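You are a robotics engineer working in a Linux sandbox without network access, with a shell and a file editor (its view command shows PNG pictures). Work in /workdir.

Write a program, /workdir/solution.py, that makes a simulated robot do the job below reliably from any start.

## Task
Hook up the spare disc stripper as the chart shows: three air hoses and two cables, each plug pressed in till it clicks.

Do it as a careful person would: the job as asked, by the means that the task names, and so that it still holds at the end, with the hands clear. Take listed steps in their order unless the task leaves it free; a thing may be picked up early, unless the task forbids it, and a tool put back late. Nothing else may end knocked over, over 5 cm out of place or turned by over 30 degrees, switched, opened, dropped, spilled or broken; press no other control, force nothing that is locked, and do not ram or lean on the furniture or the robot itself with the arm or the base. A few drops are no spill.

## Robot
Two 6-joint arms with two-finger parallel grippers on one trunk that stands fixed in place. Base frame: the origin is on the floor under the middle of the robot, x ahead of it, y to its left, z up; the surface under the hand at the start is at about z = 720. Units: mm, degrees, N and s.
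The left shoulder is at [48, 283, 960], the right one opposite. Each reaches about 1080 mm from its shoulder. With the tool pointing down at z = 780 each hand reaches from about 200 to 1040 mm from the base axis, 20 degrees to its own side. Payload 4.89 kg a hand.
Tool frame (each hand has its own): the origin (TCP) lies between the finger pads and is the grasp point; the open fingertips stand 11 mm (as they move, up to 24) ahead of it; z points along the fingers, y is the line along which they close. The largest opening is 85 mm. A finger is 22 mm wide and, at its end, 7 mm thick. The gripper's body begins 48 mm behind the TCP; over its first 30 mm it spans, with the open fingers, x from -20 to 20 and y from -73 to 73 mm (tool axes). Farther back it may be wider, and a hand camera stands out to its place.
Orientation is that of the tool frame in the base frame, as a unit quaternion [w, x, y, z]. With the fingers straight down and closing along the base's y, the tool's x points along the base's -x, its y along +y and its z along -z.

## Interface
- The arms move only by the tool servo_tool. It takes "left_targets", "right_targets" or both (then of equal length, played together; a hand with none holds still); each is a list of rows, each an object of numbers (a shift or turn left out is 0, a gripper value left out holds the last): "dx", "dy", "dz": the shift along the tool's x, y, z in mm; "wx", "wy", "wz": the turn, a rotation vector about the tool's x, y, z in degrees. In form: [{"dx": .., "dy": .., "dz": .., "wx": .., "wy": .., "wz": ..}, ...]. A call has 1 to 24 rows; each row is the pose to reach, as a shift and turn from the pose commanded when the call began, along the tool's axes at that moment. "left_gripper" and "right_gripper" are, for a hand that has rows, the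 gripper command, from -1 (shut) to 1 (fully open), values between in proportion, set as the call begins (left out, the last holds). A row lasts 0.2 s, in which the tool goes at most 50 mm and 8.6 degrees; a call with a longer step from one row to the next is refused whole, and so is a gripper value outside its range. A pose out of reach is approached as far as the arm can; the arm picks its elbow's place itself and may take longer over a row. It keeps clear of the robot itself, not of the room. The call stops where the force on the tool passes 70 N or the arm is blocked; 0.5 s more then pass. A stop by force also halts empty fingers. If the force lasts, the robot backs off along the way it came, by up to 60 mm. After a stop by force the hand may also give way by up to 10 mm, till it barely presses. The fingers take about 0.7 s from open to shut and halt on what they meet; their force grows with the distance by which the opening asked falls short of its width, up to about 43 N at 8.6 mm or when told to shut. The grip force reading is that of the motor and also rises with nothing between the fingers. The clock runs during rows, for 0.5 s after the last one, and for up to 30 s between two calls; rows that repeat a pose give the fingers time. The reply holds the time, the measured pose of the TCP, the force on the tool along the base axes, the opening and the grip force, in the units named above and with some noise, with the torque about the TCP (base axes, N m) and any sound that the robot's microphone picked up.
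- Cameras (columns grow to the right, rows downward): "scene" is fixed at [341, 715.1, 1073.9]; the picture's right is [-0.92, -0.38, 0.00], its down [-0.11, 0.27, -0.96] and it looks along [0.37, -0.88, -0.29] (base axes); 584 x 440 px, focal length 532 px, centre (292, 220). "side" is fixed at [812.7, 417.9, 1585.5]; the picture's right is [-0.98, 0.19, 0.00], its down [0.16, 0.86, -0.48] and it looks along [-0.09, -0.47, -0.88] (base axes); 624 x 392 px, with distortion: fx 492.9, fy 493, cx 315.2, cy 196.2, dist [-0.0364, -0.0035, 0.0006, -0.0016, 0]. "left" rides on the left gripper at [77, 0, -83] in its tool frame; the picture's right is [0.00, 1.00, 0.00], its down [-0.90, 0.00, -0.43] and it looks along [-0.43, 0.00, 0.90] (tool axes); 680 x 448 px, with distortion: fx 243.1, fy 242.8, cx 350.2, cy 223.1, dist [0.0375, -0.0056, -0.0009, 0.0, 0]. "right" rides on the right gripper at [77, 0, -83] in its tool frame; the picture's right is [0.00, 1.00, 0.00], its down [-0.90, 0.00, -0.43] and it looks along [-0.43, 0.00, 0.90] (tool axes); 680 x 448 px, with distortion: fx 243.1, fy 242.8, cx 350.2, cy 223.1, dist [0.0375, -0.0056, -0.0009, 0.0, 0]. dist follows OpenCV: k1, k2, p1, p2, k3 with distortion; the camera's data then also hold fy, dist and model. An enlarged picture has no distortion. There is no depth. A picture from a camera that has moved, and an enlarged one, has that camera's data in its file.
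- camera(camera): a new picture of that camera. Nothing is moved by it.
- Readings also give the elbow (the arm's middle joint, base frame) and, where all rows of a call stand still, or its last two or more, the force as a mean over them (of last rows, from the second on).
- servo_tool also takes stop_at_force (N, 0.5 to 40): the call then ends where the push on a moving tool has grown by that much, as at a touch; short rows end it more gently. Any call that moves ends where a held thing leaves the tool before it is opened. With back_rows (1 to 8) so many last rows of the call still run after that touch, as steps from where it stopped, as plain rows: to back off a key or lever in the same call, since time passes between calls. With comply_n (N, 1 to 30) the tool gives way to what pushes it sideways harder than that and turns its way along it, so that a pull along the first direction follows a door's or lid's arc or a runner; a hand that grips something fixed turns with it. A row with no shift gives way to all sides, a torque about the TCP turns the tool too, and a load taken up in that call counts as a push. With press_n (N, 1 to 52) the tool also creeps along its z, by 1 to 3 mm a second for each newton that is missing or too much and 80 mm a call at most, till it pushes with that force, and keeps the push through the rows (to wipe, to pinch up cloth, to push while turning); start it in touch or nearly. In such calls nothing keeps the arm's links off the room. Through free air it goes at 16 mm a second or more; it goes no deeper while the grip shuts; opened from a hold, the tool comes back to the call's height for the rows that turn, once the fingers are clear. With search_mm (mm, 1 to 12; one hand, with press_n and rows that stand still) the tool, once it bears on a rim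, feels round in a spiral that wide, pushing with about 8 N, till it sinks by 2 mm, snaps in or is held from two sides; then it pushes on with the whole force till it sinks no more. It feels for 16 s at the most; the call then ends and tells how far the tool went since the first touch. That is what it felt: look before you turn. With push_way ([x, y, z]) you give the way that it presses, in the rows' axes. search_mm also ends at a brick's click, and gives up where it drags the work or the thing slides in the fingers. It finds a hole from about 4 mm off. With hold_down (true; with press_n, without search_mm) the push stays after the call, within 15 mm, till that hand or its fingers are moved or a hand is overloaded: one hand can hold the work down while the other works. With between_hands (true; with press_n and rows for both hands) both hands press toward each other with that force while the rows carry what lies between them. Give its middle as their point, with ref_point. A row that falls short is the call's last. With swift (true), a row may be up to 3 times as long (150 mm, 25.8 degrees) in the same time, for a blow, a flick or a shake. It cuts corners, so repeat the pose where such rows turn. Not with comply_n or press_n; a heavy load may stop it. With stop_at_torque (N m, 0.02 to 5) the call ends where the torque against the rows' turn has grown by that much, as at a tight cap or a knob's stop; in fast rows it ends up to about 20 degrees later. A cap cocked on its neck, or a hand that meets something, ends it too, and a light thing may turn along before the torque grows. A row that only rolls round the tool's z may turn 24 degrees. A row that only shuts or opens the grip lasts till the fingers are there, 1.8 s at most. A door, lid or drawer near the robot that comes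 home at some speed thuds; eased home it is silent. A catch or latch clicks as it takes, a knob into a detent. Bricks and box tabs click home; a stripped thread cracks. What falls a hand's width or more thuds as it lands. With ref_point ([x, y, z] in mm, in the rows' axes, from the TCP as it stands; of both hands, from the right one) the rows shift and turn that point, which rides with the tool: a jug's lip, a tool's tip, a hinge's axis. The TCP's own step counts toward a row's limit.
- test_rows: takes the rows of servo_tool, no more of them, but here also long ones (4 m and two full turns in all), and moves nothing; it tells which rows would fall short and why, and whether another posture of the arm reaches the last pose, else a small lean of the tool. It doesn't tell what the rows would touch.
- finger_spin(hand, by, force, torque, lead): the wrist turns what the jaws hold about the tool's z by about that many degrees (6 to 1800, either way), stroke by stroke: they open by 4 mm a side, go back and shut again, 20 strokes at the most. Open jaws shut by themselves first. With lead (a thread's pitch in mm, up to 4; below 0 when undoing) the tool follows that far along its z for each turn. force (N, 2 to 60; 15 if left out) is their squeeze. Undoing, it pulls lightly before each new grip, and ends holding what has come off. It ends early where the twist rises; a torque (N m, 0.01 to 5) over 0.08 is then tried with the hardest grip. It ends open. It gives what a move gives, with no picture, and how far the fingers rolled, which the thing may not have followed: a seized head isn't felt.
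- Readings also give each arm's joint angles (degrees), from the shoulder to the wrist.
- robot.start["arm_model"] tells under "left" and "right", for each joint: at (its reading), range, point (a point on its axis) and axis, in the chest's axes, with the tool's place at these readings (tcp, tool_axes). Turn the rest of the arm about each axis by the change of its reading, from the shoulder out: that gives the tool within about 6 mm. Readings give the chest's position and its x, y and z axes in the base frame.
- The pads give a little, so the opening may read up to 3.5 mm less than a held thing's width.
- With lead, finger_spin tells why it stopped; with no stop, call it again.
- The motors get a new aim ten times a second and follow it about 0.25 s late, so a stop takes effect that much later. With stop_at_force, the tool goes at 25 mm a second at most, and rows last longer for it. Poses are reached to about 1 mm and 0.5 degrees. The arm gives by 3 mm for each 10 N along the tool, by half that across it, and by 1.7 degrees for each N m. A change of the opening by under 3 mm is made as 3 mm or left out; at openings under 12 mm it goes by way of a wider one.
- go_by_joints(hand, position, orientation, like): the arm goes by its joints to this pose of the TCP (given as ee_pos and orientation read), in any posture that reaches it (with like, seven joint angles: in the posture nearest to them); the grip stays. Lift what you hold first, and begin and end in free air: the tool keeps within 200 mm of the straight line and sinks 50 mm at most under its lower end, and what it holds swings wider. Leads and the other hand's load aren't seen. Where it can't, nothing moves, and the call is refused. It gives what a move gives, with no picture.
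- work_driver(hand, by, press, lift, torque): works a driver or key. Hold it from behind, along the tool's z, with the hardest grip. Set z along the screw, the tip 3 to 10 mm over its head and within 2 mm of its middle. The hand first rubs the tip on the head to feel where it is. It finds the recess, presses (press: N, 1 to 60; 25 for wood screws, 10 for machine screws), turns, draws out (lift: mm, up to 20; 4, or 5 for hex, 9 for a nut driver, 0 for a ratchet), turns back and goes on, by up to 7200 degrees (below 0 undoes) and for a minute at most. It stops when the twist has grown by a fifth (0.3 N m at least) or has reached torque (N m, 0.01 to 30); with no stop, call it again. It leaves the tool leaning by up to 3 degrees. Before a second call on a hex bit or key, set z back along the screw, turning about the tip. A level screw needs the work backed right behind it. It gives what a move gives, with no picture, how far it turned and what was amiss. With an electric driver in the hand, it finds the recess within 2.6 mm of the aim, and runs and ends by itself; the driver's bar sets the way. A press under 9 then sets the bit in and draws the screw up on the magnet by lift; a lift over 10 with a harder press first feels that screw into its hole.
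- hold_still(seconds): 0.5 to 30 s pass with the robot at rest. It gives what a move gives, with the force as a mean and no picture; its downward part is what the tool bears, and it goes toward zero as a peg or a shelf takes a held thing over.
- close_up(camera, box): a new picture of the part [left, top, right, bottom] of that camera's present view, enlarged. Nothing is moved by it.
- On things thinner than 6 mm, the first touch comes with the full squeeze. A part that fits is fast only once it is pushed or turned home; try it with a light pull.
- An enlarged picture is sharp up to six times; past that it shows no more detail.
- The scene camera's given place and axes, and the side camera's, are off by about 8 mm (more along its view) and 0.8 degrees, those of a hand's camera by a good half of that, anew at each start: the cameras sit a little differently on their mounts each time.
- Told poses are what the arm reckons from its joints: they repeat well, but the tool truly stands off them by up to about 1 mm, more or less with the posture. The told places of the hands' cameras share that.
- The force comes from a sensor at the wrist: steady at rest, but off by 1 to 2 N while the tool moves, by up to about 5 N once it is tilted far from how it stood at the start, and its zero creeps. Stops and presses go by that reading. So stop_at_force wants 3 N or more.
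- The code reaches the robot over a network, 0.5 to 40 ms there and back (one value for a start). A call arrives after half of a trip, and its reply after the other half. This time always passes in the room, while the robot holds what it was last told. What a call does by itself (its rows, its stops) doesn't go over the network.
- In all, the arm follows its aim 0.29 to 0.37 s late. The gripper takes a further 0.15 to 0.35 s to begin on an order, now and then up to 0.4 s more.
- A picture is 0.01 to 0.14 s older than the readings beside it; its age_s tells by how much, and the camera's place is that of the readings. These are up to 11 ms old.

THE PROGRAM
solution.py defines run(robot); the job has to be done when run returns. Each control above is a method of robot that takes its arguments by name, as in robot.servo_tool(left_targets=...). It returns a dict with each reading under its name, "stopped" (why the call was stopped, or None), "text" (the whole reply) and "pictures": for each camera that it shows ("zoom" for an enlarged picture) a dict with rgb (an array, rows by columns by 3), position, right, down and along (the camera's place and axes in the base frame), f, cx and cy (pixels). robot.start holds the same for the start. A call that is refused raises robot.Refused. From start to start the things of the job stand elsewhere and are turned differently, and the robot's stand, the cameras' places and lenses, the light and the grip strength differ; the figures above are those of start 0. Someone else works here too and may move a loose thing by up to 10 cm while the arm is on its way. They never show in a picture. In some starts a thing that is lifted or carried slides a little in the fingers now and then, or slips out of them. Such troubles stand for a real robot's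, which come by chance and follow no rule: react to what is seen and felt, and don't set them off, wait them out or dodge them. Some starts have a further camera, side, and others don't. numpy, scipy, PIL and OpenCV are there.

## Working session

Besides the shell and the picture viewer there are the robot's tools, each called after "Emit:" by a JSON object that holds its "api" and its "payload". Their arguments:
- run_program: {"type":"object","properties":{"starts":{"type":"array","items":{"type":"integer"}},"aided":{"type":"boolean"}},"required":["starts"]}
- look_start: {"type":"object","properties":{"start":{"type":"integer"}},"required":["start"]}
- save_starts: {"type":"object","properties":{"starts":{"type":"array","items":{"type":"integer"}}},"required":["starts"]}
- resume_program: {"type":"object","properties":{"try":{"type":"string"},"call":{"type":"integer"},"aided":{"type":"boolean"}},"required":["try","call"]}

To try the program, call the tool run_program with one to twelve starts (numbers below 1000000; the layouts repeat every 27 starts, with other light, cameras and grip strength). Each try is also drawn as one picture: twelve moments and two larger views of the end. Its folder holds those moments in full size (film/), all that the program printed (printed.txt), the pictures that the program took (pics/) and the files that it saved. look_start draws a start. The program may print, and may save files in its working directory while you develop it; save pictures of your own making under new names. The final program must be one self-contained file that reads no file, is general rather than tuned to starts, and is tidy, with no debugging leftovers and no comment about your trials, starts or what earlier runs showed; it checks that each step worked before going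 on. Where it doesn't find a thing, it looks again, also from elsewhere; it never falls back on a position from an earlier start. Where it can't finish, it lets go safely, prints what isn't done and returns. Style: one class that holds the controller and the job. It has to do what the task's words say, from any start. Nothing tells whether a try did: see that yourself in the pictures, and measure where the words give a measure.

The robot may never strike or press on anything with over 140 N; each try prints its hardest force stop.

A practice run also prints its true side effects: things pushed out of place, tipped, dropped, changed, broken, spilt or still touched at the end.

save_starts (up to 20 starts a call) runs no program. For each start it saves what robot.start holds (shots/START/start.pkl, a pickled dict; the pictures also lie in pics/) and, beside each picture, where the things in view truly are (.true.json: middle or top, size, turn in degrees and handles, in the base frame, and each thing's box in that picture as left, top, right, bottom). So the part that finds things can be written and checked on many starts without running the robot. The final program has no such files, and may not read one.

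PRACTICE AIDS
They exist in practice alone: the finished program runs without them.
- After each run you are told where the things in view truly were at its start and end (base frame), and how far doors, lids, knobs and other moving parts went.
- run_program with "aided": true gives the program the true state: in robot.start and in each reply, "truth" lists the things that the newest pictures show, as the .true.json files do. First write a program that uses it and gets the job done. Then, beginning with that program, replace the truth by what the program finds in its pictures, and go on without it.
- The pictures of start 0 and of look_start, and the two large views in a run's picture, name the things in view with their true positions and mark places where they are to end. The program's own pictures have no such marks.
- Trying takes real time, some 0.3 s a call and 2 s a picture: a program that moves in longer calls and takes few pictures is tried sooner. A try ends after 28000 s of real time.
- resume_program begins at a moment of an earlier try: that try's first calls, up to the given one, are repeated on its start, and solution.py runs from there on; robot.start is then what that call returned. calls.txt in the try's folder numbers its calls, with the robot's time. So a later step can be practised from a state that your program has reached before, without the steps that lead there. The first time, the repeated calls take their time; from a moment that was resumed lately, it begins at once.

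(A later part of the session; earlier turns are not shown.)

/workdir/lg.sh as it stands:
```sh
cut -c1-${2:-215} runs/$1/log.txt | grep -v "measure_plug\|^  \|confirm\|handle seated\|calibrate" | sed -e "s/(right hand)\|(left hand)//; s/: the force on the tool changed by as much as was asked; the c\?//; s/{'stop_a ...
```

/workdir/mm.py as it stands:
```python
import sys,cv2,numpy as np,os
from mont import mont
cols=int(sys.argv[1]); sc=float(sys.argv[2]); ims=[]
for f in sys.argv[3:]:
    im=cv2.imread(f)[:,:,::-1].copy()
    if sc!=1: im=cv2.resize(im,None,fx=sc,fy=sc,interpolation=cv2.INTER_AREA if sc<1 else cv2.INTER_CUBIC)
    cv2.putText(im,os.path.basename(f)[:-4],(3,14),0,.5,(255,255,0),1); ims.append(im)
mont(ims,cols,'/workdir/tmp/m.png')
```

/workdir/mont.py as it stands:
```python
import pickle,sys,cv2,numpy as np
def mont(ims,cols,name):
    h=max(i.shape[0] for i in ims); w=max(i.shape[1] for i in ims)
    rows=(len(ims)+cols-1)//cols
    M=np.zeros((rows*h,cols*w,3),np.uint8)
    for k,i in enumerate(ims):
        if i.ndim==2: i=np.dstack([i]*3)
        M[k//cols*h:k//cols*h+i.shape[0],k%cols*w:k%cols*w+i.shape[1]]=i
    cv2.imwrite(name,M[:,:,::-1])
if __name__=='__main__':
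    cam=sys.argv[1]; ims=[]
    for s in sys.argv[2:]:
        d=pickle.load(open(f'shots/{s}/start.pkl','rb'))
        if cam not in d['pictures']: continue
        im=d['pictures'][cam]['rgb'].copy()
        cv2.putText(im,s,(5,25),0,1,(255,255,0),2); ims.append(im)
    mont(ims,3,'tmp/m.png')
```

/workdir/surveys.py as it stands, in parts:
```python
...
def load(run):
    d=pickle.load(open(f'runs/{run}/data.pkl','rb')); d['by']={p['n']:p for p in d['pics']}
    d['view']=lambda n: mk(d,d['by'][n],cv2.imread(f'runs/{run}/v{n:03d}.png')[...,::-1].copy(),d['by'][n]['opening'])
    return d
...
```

Emit:
{"api": "run_program", "payload": {"starts": [344421,428232,260109], "aided": true}}

```text
start 344421: the program ran to its end; ended at 869 s after 581 calls; force stops 1, the hardest at 70 N; side effects: none; picture: runs/048_start344421/film.png
truly, at the start (base frame, mm): blue hose middle [592.0, 68.0, 723.0]; blue hose plug middle [602.0, 238.0, 728.0], turned -4.0 degrees; blue hose plug middle [581.0, -102.0, 728.0], turned 177.0 degrees; red hose middle [791.0, 99.0, 723.0]; red hose plug middle [783.0, 284.0, 728.0], turned -177.0 degrees; red hose plug middle [799.0, -86.0, 728.0], turned -23.0 degrees; green hose middle [826.0, 194.0, 723.0]; green hose plug middle [869.0, 374.0, 728.0], turned 167.0 degrees; green hose plug middle [785.0, 14.0, 728.0], turned -24.0 degrees; grey cable middle [917.0, 30.0, 726.0]; grey cable plug middle [991.0, 209.0, 728.0], turned 155.0 degrees; grey cable plug middle [881.0, -161.0, 728.0], turned -8.0 degrees; yellow cable middle [923.0, 135.0, 724.0]; yellow cable plug middle [902.0, 288.0, 728.0], turned -173.0 degrees; yellow cable plug middle [961.0, -15.0, 728.0], turned 15.0 degrees
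truly, at the end (base frame, mm): blue hose middle [722.0, 284.0, 783.0]; blue hose plug middle [676.0, 300.0, 757.0], turned 17.0 degrees; blue hose plug middle [698.0, 224.0, 763.0], turned 175.0 degrees; red hose middle [746.0, 85.0, 767.0]; red hose plug middle [698.0, 181.0, 763.0], turned -13.0 degrees; red hose plug middle [698.0, 18.0, 765.0], turned -168.0 degrees; green hose middle [738.0, 47.0, 795.0]; green hose plug middle [698.0, 140.0, 763.0], turned -103.0 degrees; green hose plug middle [698.0, -28.0, 765.0], turned 167.0 degrees; grey cable middle [735.0, -7.0, 843.0]; grey cable plug middle [698.0, 96.0, 763.0], turned -16.0 degrees; grey cable plug middle [698.0, -102.0, 761.0], turned -144.0 degrees; yellow cable middle [723.0, -184.0, 855.0]; yellow cable plug middle [698.0, -148.0, 761.0], turned 0.0 degrees; yellow cable plug middle [698.0, -215.0, 790.0], turned -168.0 degrees
All ten plugs are home.

start 428232: the program ran to its end; ended at 818 s after 530 calls; force stops 0; side effects: none; picture: runs/048_start428232/film.png
truly, at the start (base frame, mm): blue hose middle [593.0, 116.0, 723.0]; blue hose plug middle [586.0, 286.0, 728.0], turned 2.0 degrees; blue hose plug middle [596.0, -54.0, 728.0], turned -180.0 degrees; red hose middle [745.0, -3.0, 726.0]; red hose plug middle [609.0, 12.0, 733.0], turned 116.0 degrees; red hose plug middle [782.0, -156.0, 728.0], turned -178.0 degrees; green hose middle [795.0, 134.0, 723.0]; green hose plug middle [800.0, 319.0, 728.0], turned -179.0 degrees; green hose plug middle [781.0, -50.0, 728.0], turned -13.0 degrees; grey cable middle [910.0, 11.0, 723.0]; grey cable plug middle [863.0, 201.0, 728.0], turned -165.0 degrees; grey cable plug middle [956.0, -178.0, 728.0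], turned -161.0 degrees; yellow cable middle [951.0, 161.0, 723.0]; yellow cable plug middle [949.0, 316.0, 728.0], turned -177.0 degrees; yellow cable plug middle [953.0, 6.0, 728.0], turned -8.0 degrees
truly, at the end (base frame, mm): blue hose middle [732.0, 263.0, 801.0]; blue hose plug middle [676.0, 300.0, 757.0], turned 15.0 degrees; blue hose plug middle [698.0, 224.0, 763.0], turned 166.0 degrees; red hose middle [701.0, 129.0, 781.0]; red hose plug middle [698.0, 18.0, 765.0], turned 16.0 degrees; red hose plug middle [698.0, 182.0, 763.0], turned 149.0 degrees; green hose middle [742.0, 52.0, 783.0]; green hose plug middle [698.0, -28.0, 765.0], turned -32.0 degrees; green hose plug middle [698.0, 140.0, 763.0], turned -14.0 degrees; grey cable middle [735.0, -11.0, 841.0]; grey cable plug middle [698.0, 96.0, 763.0], turned -29.0 degrees; grey cable plug middle [698.0, -102.0, 761.0], turned -178.0 degrees; yellow cable middle [724.0, -183.0, 854.0]; yellow cable plug middle [698.0, -148.0, 761.0], turned 2.0 degrees; yellow cable plug middle [698.0, -215.0, 790.0], turned -167.0 degrees
All ten plugs are home.

start 260109: the program ran to its end; ended at 775 s after 528 calls; force stops 0; side effects: none; picture: runs/048_start260109/film.png
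truly, at the start (base frame, mm): blue hose middle [569.0, -53.0, 723.0]; blue hose plug middle [577.0, 117.0, 728.0], turned -3.0 degrees; blue hose plug middle [562.0, -223.0, 728.0], turned 178.0 degrees; red hose middle [828.0, -138.0, 723.0]; red hose plug middle [850.0, 45.0, 728.0], turned 173.0 degrees; red hose plug middle [805.0, -322.0, 728.0], turned -8.0 degrees; green hose middle [821.0, 38.0, 723.0]; green hose plug middle [866.0, 217.0, 728.0], turned 166.0 degrees; green hose plug middle [775.0, -141.0, 728.0], turned 167.0 degrees; grey cable middle [865.0, -44.0, 723.0]; grey cable plug middle [875.0, 151.0, 728.0], turned 179.0 degrees; grey cable plug middle [855.0, -238.0, 728.0], turned -178.0 degrees; yellow cable middle [924.0, -55.0, 723.0]; yellow cable plug middle [919.0, 100.0, 728.0], turned -176.0 degrees; yellow cable plug middle [930.0, -210.0, 728.0], turned -7.0 degrees
truly, at the end (base frame, mm): blue hose middle [703.0, 198.0, 791.0]; blue hose plug middle [698.0, 124.0, 763.0], turned 4.0 degrees; blue hose plug middle [676.0, 200.0, 757.0], turned -169.0 degrees; red hose middle [733.0, -15.0, 776.0]; red hose plug middle [698.0, 82.0, 763.0], turned -29.0 degrees; red hose plug middle [698.0, -82.0, 765.0], turned -177.0 degrees; green hose middle [737.0, -45.0, 785.0]; green hose plug middle [698.0, 40.0, 763.0], turned -12.0 degrees; green hose plug middle [698.0, -128.0, 765.0], turned 99.0 degrees; grey cable middle [737.0, -108.0, 840.0]; grey cable plug middle [698.0, -4.0, 763.0], turned 16.0 degrees; grey cable plug middle [698.0, -202.0, 761.0], turned 166.0 degrees; yellow cable middle [723.0, -283.0, 855.0]; yellow cable plug middle [698.0, -248.0, 761.0], turned 0.0 degrees; yellow cable plug middle [698.0,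 -315.0, 790.0], turned -160.0 degrees
All ten plugs are home.
```

```bash
cd /workdir && python3 hic.py 048_start344421 048_start428232 048_start260109
```

```text
== 048_start344421
[44 c39] touchdown_pose P [833.1 96.8 900. ] 
[112 c73] servo left {'stop_at_force': 6} [809.3 16.5 757] [1.6 -0.3 1.3] open 22.4 row 5 (left hand)F; the c []
[114 c75] servo left {'stop_at_force': 6} [808.1 14.5 752.4] [2.3 0.2 1.7] open 22.4 row 5 (left hand)F; the c []
[195 c130] find_plugs red 2 ['[788.8 -87.6 727.9] h-83 e0' '[780.1 285.2 727.9] h96 e0'] TRUE [([781 286 728] -70 90) ([788 -87 728] -54 90)] 
[195 c130] plan_plugging None 
[195 c130] plan_shifting right [788.8 -87.6 727.9] h-83 e0 -> None held [11.6 0. 17.5] lean 90 wrist [0 0 1] open 22 cost 7 
[248 c171] touchdown_pose A [829.8 4.2 930. ] 
[367 c244] servo left {} [805.3 83.1 751.9] [0.6 0.4 3.1] open 3.2 row 1 (left hand): the force on the tool passed its limit at 70 N (the readings []
[354 c234] plan_plugging left [797. 62.7 727.9] h-109 e0 -> B held [ 1.7 0. 27.5] lean 45 wrist [0 0 1] open 22 cost 6 
[368 c244] pick False open 3.2 
[395 c269] touchdown_pose OPEN [829.7 147.8 930. ] 
[450 c295] find_plugs green 1 ['[776.1 142.9 727.9] h139 e0'] TRUE [([776 144 729] -128 93) ([698 -28 765] 167 0)] 
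[450 c295] plan_plugging None 
[450 c295] plan_shifting left [776.1 142.9 727.9] h139 e0 -> None held [11.1 0. 23.2] lean 75 wrist [0 0 1] open 22 cost 10 
[530 c359] find_plugs grey 2 ['[ 884. -164.4 727.9] h-103 e0' '[993.9 209.3 727.9] h71 e0'] TRUE [([994 210 728] 161 90) ([884 -164 728] -13 90)] 
[530 c359] plan_plugging None 
[530 c359] plan_shifting right [ 884. -164.4 727.9] h-103 e0 -> None held [11.6 0. 17.5] lean 90 wrist [0 0 1] open 22 cost 17 
[584 c401] touchdown_pose COIL [ 788.1 -138.8 950. ] 
[717 c480] touchdown_pose IN [825.3 -68.7 870. ] 
[784 c506] plan_shifting right [ 942.1 -102.2 730.1] h20 e-15 -> None held [-5.4 0. 25.9] lean -60 wrist [0.24 0.08 0.97] open 22 cost 32 
[798 c520] servo right {'stop_at_force': 8} [899 -155.3 790.6] [-0.5 0.7 0.4] open 0 row 8 (right hand): the held thing left the tool []
[802 c521] haul FAILED 
[869 c581] END [] real 1218
== 048_start428232
[43 c38] touchdown_pose AIR [848.4 261. 900. ] 
[167 c117] touchdown_pose SHUT [830.4 194. 930. ] 
[291 c192] touchdown_pose B [829.9 -37.6 930. ] 
[353 c219] find_plugs green 1 ['[774.5 47.1 727.9] h-109 e0'] TRUE [([775 47 728] -18 90) ([698 140 763] -14 1)] 
[353 c219] plan_plugging None 
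[353 c219] plan_shifting left [774.5 47.1 727.9] h-109 e0 -> None held [11.6 0. 21.5] lean 90 wrist [0 0 1] open 22 cost 33 
[441 c283] find_plugs grey 2 ['[883.1 204. 727.9] h101 e0' '[ 944.9 -181.3 727.9] h-82 e0'] TRUE [([883 204 728] -161 90) ([945 -181 728] -131 90)] 
[441 c283] plan_plugging None 
[441 c283] plan_shifting left [883.1 204. 727.9] h101 e0 -> None held [11.6 0. 17.5] lean 90 wrist [0 0 1] open 22 cost 16 
[497 c327] touchdown_pose OUT [808.3 118.4 950. ] 
[628 c404] touchdown_pose IN [825.3 -68.5 870. ] 
[692 c430] plan_shifting right [937.4 -90.1 729.4] h28 e-14 -> None held [-5.4 0. 25.9] lean -60 wrist [0.22 0.12 0.97] open 22 cost 33 
[728 c457] plan_shifting right [ 946.7 -132.2 728. ] h4 e-15 -> None held [-5.4 0. 25.9] lean -60 wrist [0.25 0.02 0.97] open 22 cost 30 
[818 c530] END [] real 1039
== 048_start260109
[43 c39] touchdown_pose P [823.1 264.3 900. ] 
[167 c122] touchdown_pose SHUT [870.4 41.7 930. ] 
[292 c198] touchdown_pose B [903.9 38.6 930. ] 
[347 c222] find_plugs green 1 ['[927.5 157.4 727.9] h80 e0'] TRUE [([698 40 763] -12 0) ([926 158 728] -10 90)] 
[347 c222] plan_plugging None 
[347 c222] plan_shifting left [927.5 157.4 727.9] h80 e0 -> None held [-11.6 0. 17.5] lean -90 wrist [0 0 1] open 22 cost 53 
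[379 c249] find_plugs green 1 ['[911.6 192.7 727.9] h-9 e0'] TRUE [([698 40 763] -12 0) ([911 193 728] -99 90)] 
[379 c249] plan_plugging None 
[379 c249] plan_shifting left [911.6 192.7 727.9] h-9 e0 -> None held [-11.6 0. 17.5] lean -90 wrist [0 0 1] open 22 cost 57 
[432 c294] look_in_hand [ 0.8 -0.6 26.5] lean 54.6 open 15.7 base [ 699.4 -129.5 798.3] tilt 9.3 TRUE [([698 40 763] -12 0) ([700 -129 798] 98 8)] 
[472 c325] touchdown_pose OUT [860.5 -29.7 950. ] 
[590 c396] servo left {'stop_at_force': 6} [798.9 115.2 752.3] [0.3 -1.2 2.9] open 21.6 row 6 (left hand)F; the c []
[630 c430] touchdown_pose IN [ 809. -140.1 870. ] 
[686 c454] plan_shifting right [ 929.4 -166.2 730.3] h34 e-14 -> None held [-11.1 0. 23.2] lean -75 wrist [0.21 0.14 0.97] open 22 cost 31 
[775 c528] END [] real 1053
```

```bash
cd /workdir && sh lg.sh 048_start344421 200 | sed -n 1,75p; ls runs/048_start344421/f*.png | tr '\n' ' ' | sed 's/runs\/048_start344421\///g'
```

```text
[21 c18] find_chart [1016. 33.2 720.6 0. ] 
[21 c18] reseat ({},) 
[27 c26] find_plugs blue 2 ['[ 581.5 -102.4 727.9] h-94 e0' '[601.5 236.9 727.9] h87 e0'] TRUE [([602 238 728] -4 90) ([581 -102 728] 177 90)] 
[27 c26] plan_plugging right [ 581.5 -102.4 727.9] h-94 e0 -> P held [ 1.7 0. 27.5] lean 45 wrist [0 0 1] open 22 cost 20 
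[44 c38] pick True open 15.6 
[44 c39] look_in_hand [ 0.8 -0.4 26.9] lean 45.5 open 15.6 base [ 582. -101.7 773.1] tilt 90.7 TRUE [([599 235 728] -8 90) ([582 -102 773] 174 90)] 
[44 c39] touchdown_pose P [833.1 96.8 900. ] 
[76 c43] swing_out done 
[82 c48] look_in_hand [ 1.3 -0.7 27.2] lean 46.1 open 15.6 base [697.2 222.2 795.3] tilt 0.5 TRUE [([827 59 728] -177 90) ([697 223 796] 176 0)] 
[89 c53] servo right {} [678.8 223.7 782.2] [1.2 0.8 14.1] open 15.6 None ['heard: snap']
[92 c54] insert True off [-0. 0.2 -1. ] 
[103 c65] find_plugs blue 1 ['[818.4 10.5 727.9] h-104 e0'] TRUE [([818 10 728] 167 90) ([698 224 763] 175 1)] 
[103 c65] plan_plugging left [818.4 10.5 727.9] h-104 e0 -> AIR held [ 1.7 0. 27.5] lean 45 wrist [0 0 1] open 22 cost 50 
[112 c73] servo left F6 [809.3 16.5 757] [1.6 -0.3 1.3] open 22.4 stopped in row 5 []
[114 c75] servo left F6 [808.1 14.5 752.4] [2.3 0.2 1.7] open 22.4 stopped in row 5 []
[119 c79] pick True open 15.2 
[119 c80] look_in_hand [-1.7 0.6 30.9] lean 45.4 open 15.2 base [803.3 -5. 774.6] tilt 90.5 TRUE [([803 -4 773] 161 90) ([698 224 763] 175 1)] 
[119 c80] resting_pose [700.9 388.5 752.2] cost 194 
[149 c90] lay_down done 
[152 c95] find_plugs blue 1 ['[708.5 410. 726. ] h98 e-14'] TRUE [([708 408 730] -32 75) ([698 224 763] 175 0)] 
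[152 c95] plan_plugging left [708.5 410. 726. ] h98 e-14 -> AIR held [ 1.7 0. 27.5] lean 45 wrist [-0.03 0.23 0.97] open 22 cost 14 
[167 c106] pick True open 15.2 
[167 c107] look_in_hand [ 1.6 0.1 27.2] lean 44.7 open 15.2 base [706.3 418.4 774.4] tilt 74.8 TRUE [([707 418 773] -32 74) ([698 224 763] 175 0)] 
[174 c112] look_in_hand [ 1.5 -0.7 27. ] lean 48.4 open 15.2 base [676. 297.9 789.5] tilt 3.9 TRUE [([677 299 789] 17 2) ([698 224 763] 175 0)] 
[182 c117] servo left {} [656 299.2 775.8] [-3.6 3.1 16] open 15.2 None ['heard: snap']
[185 c118] insert True off [-0.3 -0.4 -0.6] 
[195 c130] find_plugs red 2 ['[788.8 -87.6 727.9] h-83 e0' '[780.1 285.2 727.9] h96 e0'] TRUE [([781 286 728] -70 90) ([788 -87 728] -54 90)] 
[195 c130] plan_plugging None 
[195 c130] resting_pose [831.1 -71.7 746.5] cost 41 
[195 c130] resting_pose [831.1 -71.7 746.5] cost 41 
[195 c130] resting_pose [831.1 -71.7 746.5] cost 41 
[195 c130] resting_pose [831.1 -71.7 746.5] cost 41 
[195 c130] resting_pose [821.8 289.4 750.5] cost 40 
[195 c130] resting_pose [821.8 289.4 750.5] cost 40 
[195 c130] plan_shifting right [788.8 -87.6 727.9] h-83 e0 -> None held [11.6 0. 17.5] lean 90 wrist [0 0 1] open 22 cost 7 
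[214 c142] pick True open 15.6 
[214 c143] look_in_hand [11.1 -0.6 18.8] lean 89.1 open 15.6 base [789.1 -86.1 771. ] tilt 88.7 TRUE [([779 274 728] -29 90) ([789 -87 772] -171 90)] 
[214 c143] resting_pose [830.5 -72.1 747.6] cost 41 
[228 c151] lay_down done 
[231 c158] find_plugs red 2 ['[785.5 292.3 727.9] h95 e0' '[817.9 -78.2 727.9] h-76 e0'] TRUE [([786 293 728] -98 90) ([819 -78 728] 11 90)] 
[231 c158] plan_plugging left [785.5 292.3 727.9] h95 e0 -> A held [ 1.7 0. 27.5] lean 45 wrist [0 0 1] open 22 cost -1 
[248 c170] pick True open 15.2 
[248 c171] look_in_hand [ 2.1 -0.6 26.4] lean 46 open 15.2 base [788.4 294.2 773.7] tilt 90.6 TRUE [([789 294 772] -179 90) ([810 -71 728] -68 90)] 
[248 c171] touchdown_pose A [829.8 4.2 930. ] 
[282 c176] swing_out done 
[289 c181] look_in_hand [ 1.8 -0.8 26.8] lean 46.8 open 15.2 base [698.7 181.2 795.8] tilt 0.7 TRUE [([699 182 796] -13 0) ([783 -29 728] -19 90)] 
[296 c186] servo left {} [678.9 181.9 782.3] [-3.7 1 16.6] open 15.2 None ['heard: snap']
[299 c187] insert True off [-0.3 0.2 -0.8] 
[310 c198] find_plugs red 1 ['[875.1 -60.7 727.9] h-80 e0'] TRUE [([698 182 763] -13 1) ([875 -60 728] 10 90)] 
[310 c198] plan_plugging left [875.1 -60.7 727.9] h-80 e0 -> SHUT held [ 1.7 0. 27.5] lean 45 wrist [0 0 1] open 22 cost 2 
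[326 c210] pick True open 15.2 
[326 c211] look_in_hand [ 3.1 0. 26.5] lean 45.9 open 15.2 base [875. -61.7 773.3] tilt 90.7 TRUE [([698 182 763] -13 1) ([875 -60 772] 12 90)] 
[334 c216] look_in_hand [ 1.4 -1. 26.2] lean 47 open 15.2 base [699.3 15.7 798.5] tilt 1.1 TRUE [([698 182 763] -13 1) ([699 17 799] -168 1)] 
[341 c221] servo left {} [679 18.2 783.6] [-1.1 2 15.1] open 15.2 None ['heard: snap']
[344 c222] insert True off [-0.4 0.3 -0.7] 
[354 c234] find_plugs green 2 ['[924.7 410.4 727.9] h67 e0' '[797. 62.7 727.9] h-109 e0'] TRUE [([926 411 728] -26 90) ([797 64 728] -174 90)] 
[354 c234] plan_plugging left [797. 62.7 727.9] h-109 e0 -> B held [ 1.7 0. 27.5] lean 45 wrist [0 0 1] open 22 cost 6 
[367 c244] servo left {} [805.3 83.1 751.9] [0.6 0.4 3.1] open 3.2 stopped in row 1 : the force on the tool passed its limit at 70 N (the readings []
[368 c244] pick False open 3.2 
[379 c256] find_plugs green 2 ['[801.3 42.9 727.9] h-96 e0' '[922. 394.1 727.9] h70 e0'] TRUE [([923 393 728] -22 90) ([801 44 728] 174 90)] 
[379 c256] plan_plugging left [801.3 42.9 727.9] h-96 e0 -> OPEN held [ 1.7 0. 27.5] lean 45 wrist [0 0 1] open 22 cost 3 
[395 c268] pick True open 15.2 
[395 c269] look_in_hand [ 3. -0.4 26.2] lean 46.1 open 15.2 base [801.5 42.8 774.3] tilt 90.8 TRUE [([925 386 728] -48 90) ([801 44 773] 173 90)] 
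[395 c269] touchdown_pose OPEN [829.7 147.8 930. ] 
[422 c273] swing_out done 
[428 c278] look_in_hand [ 1.6 -1. 25.8] lean 46.8 open 15.2 base [698.9 -29.8 799. ] tilt 0.5 TRUE [([779 145 728] -146 91) ([699 -29 799] 167 0)] 
[436 c283] servo left {} [679.9 -28.4 783.7] [-3.4 3.3 14.2] open 15.2 None ['heard: snap']
[439 c284] insert True off [-0.2 -0.2 -0.7] 
[450 c295] find_plugs green 1 ['[776.1 142.9 727.9] h139 e0'] TRUE [([776 144 729] -128 93) ([698 -28 765] 167 0)] 
[450 c295] plan_plugging None 
[450 c295] resting_pose [801.5 166.5 748.5] cost 45 
[450 c295] resting_pose [801.5 166.5 748.5] cost 45 
[450 c295] resting_pose [ 844.5 -161.1 750.8] cost 460 
[450 c295] resting_pose [ 842.1 -162. 750.5] cost 436 
[450 c295] plan_shifting left [776.1 142.9 727.9] h139 e0 -> None held [11.1 0. 23.2] lean 75 wrist [0 0 1] open 22 cost 10 
f019.png f027.png f029.png f032.png f037.png f040.png f042.png f044.png f046.png f056.png f058.png f060.png f066.png f068.png f071.png f078.png f081.png f083.png f087.png f089.png f091.png f096.png f098.png f105.png f108.png f110.png f120.png f122.png f124.png f131.png f133.png f136.png f141.png f144.png f148.png f150.png f152.png f159.png f161.png f164.png f169.png f172.png f174.png f177.png f179.png f189.png f191.png f193.png f199.png f201.png f204.png f209.png f212.png f214.png f224.png f226.png f228.png f235.png f237.png f240.png f246.png f248.png f250.png f257.png f259.png f262.png f267.png f270.png f272.png f274.png f276.png f286.png f288.png f290.png f296.png f298.png f301.png f306.png f309.png f313.png f315.png f317.png f323.png f325.png f328.png f333.png f336.png f338.png f348.png f350.png f352.png f360.png f362.png f365.png f370.png f373.png f377.png f379.png f381.png f389.png f391.png f394.png f399.png f402.png f404.png f406.png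 f408.png f410.png f420.png f422.png f424.png f430.png f432.png f435.png f440.png f443.png f445.png f455.png f457.png f459.png f466.png f468.png f471.png f478.png f481.png f483.png f485.png f487.png f497.png f499.png f501.png f507.png f509.png f512.png f517.png f520.png f523.png f525.png f527.png f533.png f535.png f537.png f540.png f545.png f548.png f550.png f560.png f562.png f564.png f576.png f578.png f580.png film.png 
```

```bash
cd /workdir && awk '/^241 /,/^246 /' runs/048_start344421/texts.txt | grep -v "right_\|chest\|elbow\|joint" | cut -c1-420; grep "c24[0-4]\]" runs/048_start344421/log.txt | cut -c1-200; python3 mm.py 2 1 runs/048_start344421/v241.png runs/048_start344421/v243.png runs/048_start344421/f240.png runs/048_start344421/f246.png; ls runs/048_start344421/v24*
```

```text
241 close_up {'camera': 'side', 'box': [181, 82, 575, 392]} 
 1.23 times; it has an f, cx and cy of its own
242 servo_tool {'left_targets': (6, [-12.8, -0.1, 13.3, 0.1, -0.0, 0.1]), 'stop_at_force': 6} 
 t: 366.6
left_ee_pos: [803.2, 81.7, 746.9]
left_orientation: [-0.312, -0.54, 0.75, -0.221]
left_wrist_force: [1.3, 0.4, 2.2]
left_moment: [0.09, 0.29, -0.15]
left_opening: 22.4
left_finger_force: 0.3
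243 close_up {'camera': 'left', 'box': [238, 187, 465, 336]} 
 3.02 times; it has an f, cx and cy of its own
244 servo_tool {'left_targets': (3, [0]), 'left_gripper': -1.0} 
 t: 368.1
left_ee_pos: [805.3, 83.1, 751.9]
left_orientation: [-0.313, -0.538, 0.75, -0.224]
left_wrist_force: [0.6, 0.4, 3.1]
left_mean force: [0.6, 1.37, 5.42]
left_moment: [0.15, 0.31, -0.21]
left_opening: 3.2
left_finger_force: 42.5
stops so far: 1, the hardest at 70 N
stopped in row 1 (left hand): the force on the tool passed its limit at 70 N (the readings are from after the stop); the commanded pose is now the measured one
245 servo_tool {'left_targets': (3, [0]), 'left_gripper': -0.3647058823529412} 
 t: 369.8
left_ee_pos: [805.3, 82.7, 751.5]
left_orientation: [-0.313, -0.538, 0.75, -0.224]
left_wrist_force: [2.0, -0.6, 1.0]
left_mean force: [1.53, -0.31, 1.64]
left_moment: [0.07, 0.23, -0.13]
left_opening: 27.2
left_finger_force: 0.0
stops so far: 1, the hardest at 70 N
246 servo_tool {'left_targets': (4, [32.0, 0.0, -31.7, 0.0, -0.0, -0.0])} 
[367 c243] measure_plug       [801.2  61.2 729.6] h-106 e-0 s0.73 l1.00 (0.1s)
[367 c244]     servo left {} [805.3, 83.1, 751.9] [0.6, 0.4, 3.1] open 3.2 stopped in row 1 (left hand): the force on the tool passed its limit at 70 N (the readings []
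[368 c244] pick False open 3.2 (0.5s)
runs/048_start344421/v243.png[ WARN:0@0.023] global loadsave.cpp:275 findDecoder imread_('runs/048_start344421/v241.png'): can't open/read file: check file path/integrity
Traceback (most recent call last):
  File "/workdir/mm.py", line 5, in <module>
    im=cv2.imread(f)[:,:,::-1].copy()
       ~~~~~~~~~~~~~^^^^^^^^^^
TypeError: 'NoneType' object is not subscriptable
```

```bash
cd /workdir && ls runs/048_start344421/v23*; python3 mm.py 2 1 runs/048_start344421/v239.png runs/048_start344421/v243.png runs/048_start344421/f237.png runs/048_start344421/f246.png; python3 - <<'EOF'
import pickle
d=pickle.load(open('runs/048_start344421/data.pkl','rb'))
for p in d['pics']:
    if 230<=p['n']<=256: print(p['n'],[(t['centre'],t['yaw'],t.get('tilt')) for t in p['truth'] if t['name'].startswith('green') and t['name'].endswith('plug')])
EOF
grep "c23[5-9]\]" runs/048_start344421/log.txt | cut -c1-200
```

```text
runs/048_start344421/v230.png
runs/048_start344421/v231.png
runs/048_start344421/v232.png
runs/048_start344421/v233.png
runs/048_start344421/v234.png
runs/048_start344421/v239.png
230 [([926.0, 411.0, 728.0], -26.0, 90), ([797.0, 64.0, 728.0], -174.0, 90)]
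231 [([926.0, 411.0, 728.0], -26.0, 90), ([797.0, 64.0, 728.0], -174.0, 90)]
232 [([926.0, 411.0, 728.0], -26.0, 90), ([797.0, 64.0, 728.0], -174.0, 90)]
233 [([926.0, 411.0, 728.0], -26.0, 90), ([797.0, 64.0, 728.0], -174.0, 90)]
234 [([926.0, 411.0, 728.0], -26.0, 90), ([797.0, 64.0, 728.0], -174.0, 90)]
239 [([926.0, 411.0, 728.0], -26.0, 90), ([797.0, 64.0, 728.0], -174.0, 90)]
243 [([926.0, 411.0, 728.0], -23.0, 90), ([800.0, 63.0, 728.0], -180.0, 89)]
252 [([923.0, 393.0, 728.0], -22.0, 90), ([801.0, 44.0, 728.0], 174.0, 90)]
253 [([923.0, 393.0, 728.0], -22.0, 90), ([801.0, 44.0, 728.0], 174.0, 90)]
254 [([923.0, 393.0, 728.0], -22.0, 90), ([801.0, 44.0, 728.0], 174.0, 90)]
255 [([923.0, 393.0, 728.0], -22.0, 90), ([801.0, 44.0, 728.0], 174.0, 90)]
256 [([923.0, 393.0, 728.0], -22.0, 90), ([801.0, 44.0, 728.0], 174.0, 90)]
[363 c239] measure_plug       [796.8  62.3 729.7] h-109 e-0 s0.67 l0.94 (0.1s)
```

View /workdir/tmp/m.png

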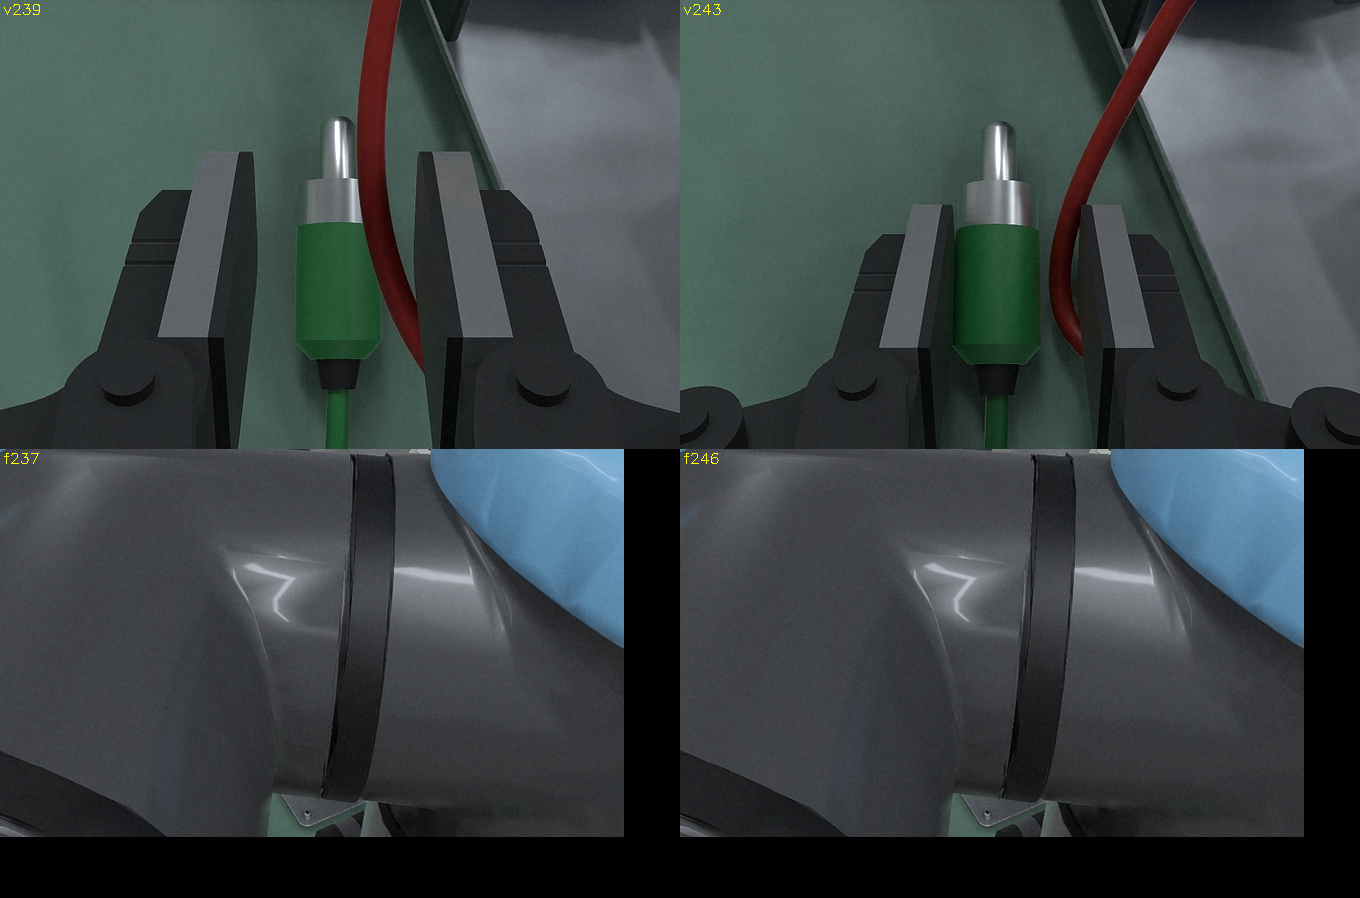

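```bash
cd /workdir && sed -n 168,422p src/c_plug.py
```

```text
def seated_box(name):
    x, y, top = SOCKETS[name]
    return x - 8, x + 8, y - 8, y + 8, top + 36


def behind_block(view, point, plate):
    ray = point + np.arange(6, 120, 3.0)[:, None] * unit(view.origin - point)
    return box_distance(base_to_plate(plate, ray), BLOCKS).min() < 0


def plug_profile(colour):
    pin = 4.33 if colour in CABLES else 3.45
    return np.array(PLUG_PROFILE + [(9.01, pin), (PIN_TIP - 1.5, pin), (PIN_TIP, pin - 1.5)]).T


def plug_outline(view, plug):
    """Points on the plug's visible edges, and the direction across the edge at each."""
    stations, radii = plug_profile(plug.colour)
    side = unit(np.cross(plug.axis, plug.centre - view.origin))
    front = np.cross(plug.axis, side)
    distance = (view.origin - plug.centre) @ front
    points, tangents = [], []
    for station in (-25.5, -23.5, -20.5, -18, -15, -12, -9, -6, -3, -0.5, 3, 7, 11, 14, 17, 19.5):
        radius, next_radius = np.interp([station, station + 0.1], stations, radii)
        for sign in (-1, 1):
            points.append(station * plug.axis + radius * unit(sign * side + radius / distance * front))
            tangents.append(0.1 * plug.axis + (next_radius - radius) * sign * side)
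    eye = (view.origin - plug.centre) @ plug.axis
    rims = [(-27, 2.9 if eye > -27 else 2.0, (-25, 25)), (-22, 5.0 if eye > -22 else 3.9, (-35, -12, 12, 35)),
            (-18.9, 7.8, (-55, -20, 20, 55)), (1, 7.7, np.linspace(-60, 60, 9)), (9, 7.5, np.linspace(-56, 56, 7)),
            (PIN_TIP, radii[-1], np.array([-35, 0, 35]) + 180 * (eye > PIN_TIP))]
    for station, radius, angles in rims:
        for cos, sin, _ in heading(np.array(angles, float)):
            points.append(station * plug.axis + radius * (cos * front + sin * side))
            tangents.append(cos * side - sin * front)
    points = np.array(points)
    rays = unit(view.origin - plug.centre - points)
    passed = points[:, None] + np.arange(1, 40.0)[:, None] * rays[:, None]
    depth = (np.interp(passed @ plug.axis, stations, radii, 0, 0)
             - np.linalg.norm(np.cross(passed, plug.axis), axis=-1))
    visible = (depth.max(1) < 0.35) & in_sight(view, plug.centre + points)
    return plug.centre + points[visible], unit(np.cross(tangents, rays))[visible]


def edge_strengths(view, points, normals, offsets, blur):
    """Contrast across the edge at these offsets from each point, in brightness and in hue."""
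    logs = sample(view.logs, project(view, points[:, None] + offsets[:, None] * normals[:, None]))
    width = blur / (offsets[1] - offsets[0])
    slopes = ndimage.gaussian_filter1d(logs, width, axis=1, order=1, mode="nearest") * 2.5 * width
    light = slopes.mean(2, keepdims=True)
    return np.sqrt(light[..., 0] ** 2 + 4 * ((slopes - light) ** 2).sum(2))


def fit_plug(view, guess):
    """Fit a plug's outline to an enlarged picture; its support is the share of the outline that is seen."""
    plug = Record(colour=guess.colour, centre=guess.centre, axis=guess.axis, eye=view.origin, support=0.0)
    random = np.random.default_rng(0)
    for reach, blur in ((4.5, 0.5), (2.0, 0.3), (1.0, 0.18), (1.0, 0.18)):
        points, normals = plug_outline(view, plug)
        if len(points) < 20:
            return plug
        offsets = np.linspace(-reach, reach, 61)
        swings = np.linalg.svd(plug.axis[None])[2][1:]
        rows = np.c_[normals, np.cross(points - plug.centre, normals) @ swings.T]
        strengths = edge_strengths(view, points, normals, offsets, blur)
        if reach > 1:
            shares = strengths / (strengths + 0.4 * strengths.max(1, keepdims=True) + 0.1)
            scale = reach * np.array([0.4, 0.4, 0.4, 0.025, 0.025])
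            elite = np.zeros((1, 5))
            for stage in range(10):
                tries = np.r_[elite, np.resize(elite, (400, 5)) + random.normal(size=(400, 5)) * scale * 0.75 ** stage]
                index = np.clip(np.rint((tries @ rows.T / reach + 1) * 30), 0, 60).astype(int)
                scores = shares[np.arange(len(rows)), index].mean(1) - 0.001 * ((tries / scale) ** 2).sum(1)
                elite = tries[np.argsort(-scores)[:20]]
            change = elite[0]
        else:
            peak = (strengths * np.exp(-(offsets / 1.2) ** 2)).argmax(1)
            misses, contrast = offsets[peak], strengths[np.arange(len(rows)), peak]
            change = np.zeros(5)
            for tolerance in (0.5, 0.3, 0.2, 0.15, 0.15):
                weights = ramp(contrast, 0.03, 0.4) / (1 + ((misses - rows @ change) / tolerance) ** 2) / 0.1
                change = np.linalg.lstsq(np.r_[rows * weights[:, None], np.diag([0.25, 0.25, 0.25, 6, 6])],
                                         np.r_[misses * weights, np.zeros(5)], rcond=None)[0]
            plug.support = np.mean((abs(misses - rows @ change) < 0.3) & (contrast > 0.12))
        plug.centre = plug.centre + change[:3]
        plug.axis = turn(np.degrees(change[3:] @ swings)) @ plug.axis
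    return plug


def measure_plug(view, guess):
    """The plug that an enlarged picture shows near a guess, or None."""
    sight = unit(guess.centre - view.origin)
    starts = [guess]
    for sign in (1, -1):
        centres = guess.centre + np.linspace(-20, 20, 10)[:, None] * guess.axis
        start = best_likeness([view], guess.colour, centres, np.tile(sign * guess.axis, (10, 1)), spread=2.0)
        start.centre = start.centre + sight * ((guess.centre - start.centre) @ sight)
        starts.append(start)
    plug = max((fit_plug(view, start) for start in starts), key=lambda fit: fit.support)
    plug = fit_plug(view, plug)
    plug.likeness = plug_likeness(view, plug.colour, plug.centre[None], plug.axis[None])[0]
    return plug if plug.support > 0.45 and plug.likeness > 0.5 and plug.support + plug.likeness > 1.2 else None


def measure_held(view, pose, colour, held):
    """A held plug's pose in the tool frame, which may have changed from the given one, or None."""
    position, axes = pose
    pivot = position + axes @ (held.centre + GRIP_STATION * held.axis)
    fits = []
    for swing, slide in itertools.product((0, -8, 8, -18, 18, -32, 32), (0, -5, 5)):
        axis = axes @ turn([0, swing, 0]) @ held.axis
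        fits.append(fit_plug(view, Record(colour=colour, centre=pivot + (slide - GRIP_STATION) * axis, axis=axis)))
    scores = np.array([fit.support - 0.02 * np.linalg.norm(np.cross(fit.centre - pivot, fit.axis))
                       - abs(fit.axis @ axes[:, 1]) for fit in fits])
    if scores.max() < 0.42:
        return None
    weights = np.maximum(scores - scores.max() + 0.08, 0)
    centre, axis = np.average([(fit.centre - position, fit.axis) for fit in fits], 0, weights) @ axes
    return Record(centre=centre, axis=unit(axis * [1, 0.5, 1]), alone=foreign_share(view, fits[scores.argmax()]) < 0.05)


def foreign_share(view, plug):
    """How much of a gripped plug's body and of the gaps beside it shows the colour of another lead."""
    side = unit(np.cross(plug.axis, plug.centre - view.origin))
    pixels = project(view, [plug.centre + s * plug.axis + t * side for s in range(-18, 0, 2) for t in range(-10, 11)])
    return sum(np.mean(sample(view.maps[colour], pixels) > 0.8) for colour in set(CHART) - {plug.colour, "grey"})


def measure_standing(view, colour, socket):
    """How far a plug stands out of its socket beyond being home, or None if none is seen there."""
    view.open = blank_out(view, view.open, [socket + box_corners((-8, 8, -8, 8, -20, -4))])
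    fits = [fit_plug(view, Record(colour=colour, centre=socket + (SEATED_HEIGHT + gap) * UP, axis=-UP))
            for gap in (0, 0.5, 3, 7)]
    fit = max(fits, key=lambda fit: fit.support - angle_between(fit.axis, -UP) / 100)
    body = sample(view.maps[colour], project(view, fit.centre - np.outer(np.arange(1, 21), fit.axis))).mean()
    if fit.support < 0.6 or body < 0.3 or angle_between(fit.axis, -UP) > 20:
        return None
    return np.linalg.lstsq(np.c_[UP, fit.centre - fit.eye], fit.centre - socket, rcond=None)[0][0] - SEATED_HEIGHT


def fuse(fits):
    """One plug from its fits in several pictures, each of which is sure only across its line of sight."""
    centres, axes = [], []
    for fit in fits:
        distance = np.linalg.norm(fit.centre - fit.eye)
        sight = (fit.centre - fit.eye) / distance
        along, across = (np.outer(v, v) for v in (sight, unit(np.cross(sight, fit.axis))))
        centres.append(((np.eye(3) - along) / (distance / 300) ** 2 + along / (distance / 160) ** 4, fit.centre))
        axes.append((across / 0.025 ** 2 + (np.eye(3) - across) / (distance / 4500) ** 2, fit.axis))

    def mean(terms):
        spread = np.linalg.inv(sum(weight for weight, _ in terms))
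        return spread @ sum(weight @ value for weight, value in terms), spread[2]

    (centre, centre_spread), (axis, axis_spread) = mean(centres), mean(axes)
    height = centre[2] - BENCH_Z - BODY_RADIUS
    if max(height, 0) ** 2 / centre_spread[2] + axis[2] ** 2 / axis_spread[2] < 6:
        centre = centre - height * centre_spread / centre_spread[2]
        axis = axis - axis[2] * axis_spread / axis_spread[2]
    return Record(colour=fits[0].colour, centre=centre, axis=unit(axis), fits=fits)


def trace_lead(views, plug, length, plate, solid):
    """Points 8 mm apart along the lead that leaves a plug, and how plainly each shows in the wide pictures."""
    steel = [PLATE] + BLOCKS if plug.colour == "grey" else []
    ridges = []
    for view in views:
        field = cv2.erode(field_beside(view, plate, steel), np.ones((5, 5)))
        ridge = cv2.morphologyEx(view.maps[plug.colour], cv2.MORPH_TOPHAT, np.ones((13, 13)))
        ridges.append(np.dstack([field * np.sqrt(cv2.GaussianBlur(ridge, (0, 0), 0.8)), view.open]))

    def plainness(points):
        values, seen = np.array([sample(ridge, project(view, points)) for view, ridge in zip(views, ridges)]).T
        return (0.3 * np.sort(values)[:, -2] + 0.7 * values.sum(1) / (seen.sum(1) + 0.5)
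                - 0.0015 * abs(points[:, 2] - BENCH_Z))

    random = np.random.default_rng(0)
    paths, scores = (plug.centre - np.outer([19, 27], plug.axis))[None], np.zeros(1)
    for _ in range(int(length / 8)):
        parents = np.resize(np.arange(len(paths)), 20000)
        before = unit(paths[:, -1] - paths[:, -2])[parents]
        after = unit(before + random.choice([0.2, 0.45], (len(before), 1)) * random.normal(size=before.shape))
        points, bends = paths[parents, -1] + 8 * after, np.linalg.norm(after - before, axis=1)
        fresh = np.linalg.norm(paths[parents, :-1] - points[:, None], axis=2).min(1) > 12
        scores = (scores[parents] + fresh * plainness(points) - bends * np.minimum(1.5 * bends, 0.7)
                  - (solid(points) | (bends > 0.8)))
        order = np.argsort(-scores)
        cells = np.rint(np.c_[points / 5, 2 * after][order]) @ random.random(6)
        kept = order[np.sort(np.unique(cells, return_index=True)[1])[:2000]]
        paths, scores = np.concatenate([paths[parents[kept]], points[kept, None]], 1), scores[kept]
    return paths[0, 1:], plainness(paths[0, 1:])


# ---------------------------------------------------------------- the hand's shape

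def hand_boxes(opening):
    """The hand as boxes (x from, x to, y from, y to, z from, z to) in the tool frame, pads first."""
    half = opening / 2
    tip = np.sqrt(57 ** 2 - (half - 6) ** 2) - 33
    finger = [(11, half, half + 7, tip - 38, tip), (8, half + 7, half + 13, tip - 38, tip - 6),
              (14, half, half + 16, tip - 55, tip - 38), (14, half + 16, half + 30, tip - 58, tip - 43),
              (17, half / 2 + 4, half / 2 + 48, -56, tip - 58), (19, 0, 60 + half / 4, -82, -56)]
    boxes = [(-x, x, sign * y0, sign * y1, z0, z1) for x, y0, y1, z0, z1 in finger for sign in (-1, 1)]
    return boxes + [(-16, 16, -25, 25, -100, -48), (-34, 34, -36, 36, -150, -100),
                    (-56, -30, -14, 14, -122, -81), (62, 97, -13, 13, -117, -84)]


def open_field(view, pose, opening):
    """The part of a hand camera's picture that its own fingers leave free."""
    field = np.zeros(view.rgb.shape[:2], np.float32)
    field[2:-2, 2:-2] = 1
    return blank_out(view, field, [pose[0] + box_corners(box) @ pose[1].T for box in hand_boxes(opening)[:-3]])


@functools.lru_cache(None)
def hand_points(opening):
    """Points spread over the hand's surface, in the tool frame."""
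    points = []
    for box in hand_boxes(opening):
        ends = np.reshape(box, (3, 2))
        pitch = 6 if ends[2, 1] > 0 else 12
        grid = np.array(list(itertools.product(*(np.linspace(a, b, int(abs(b - a) / pitch) + 2) for a, b in ends))))
        points.append(grid[(grid[..., None] == ends).any((1, 2))])
    return np.concatenate(points)


def pad_contact(held):
    """The stations of a held plug's axis that lie between the pads."""
    stations = np.arange(-70, 70, 0.25)
    x, _, z = (held.centre + stations[:, None] * held.axis).T
    return stations[(abs(x) < PAD_HALF_WIDTH) & (z < PAD_TIP) & (z > PAD_TIP - 38)]


@functools.lru_cache(None)
def hold(lean, depth, camera_side=1):
    """A plug's pose in the tool frame: lean is its angle to the fingers, depth how far they reach past its axis."""
    cos, sin, _ = heading(lean)
    axis, to_wrist = np.array([camera_side * sin, 0, cos]), np.array([camera_side * cos, 0, -sin])
    held = Record(centre=(depth - PAD_HALF_WIDTH * abs(cos) - PAD_TIP * sin) * to_wrist, axis=axis)
    held.centre = held.centre + (pad_contact(held).mean() - GRIP_STATION) * axis
    return held


def plug_frame(axis, toward):
    toward = unit(toward - (toward @ axis) * axis)
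    return np.array([axis, toward, np.cross(axis, toward)]).T


def tool_pose(held, centre, axis, to_wrist):
    """The tool pose that puts a held plug at this centre and axis, with the wrist on the given side of it."""
    axes = plug_frame(axis, to_wrist) @ plug_frame(held.axis, -UP).T
    return centre - axes @ held.centre, axes
```

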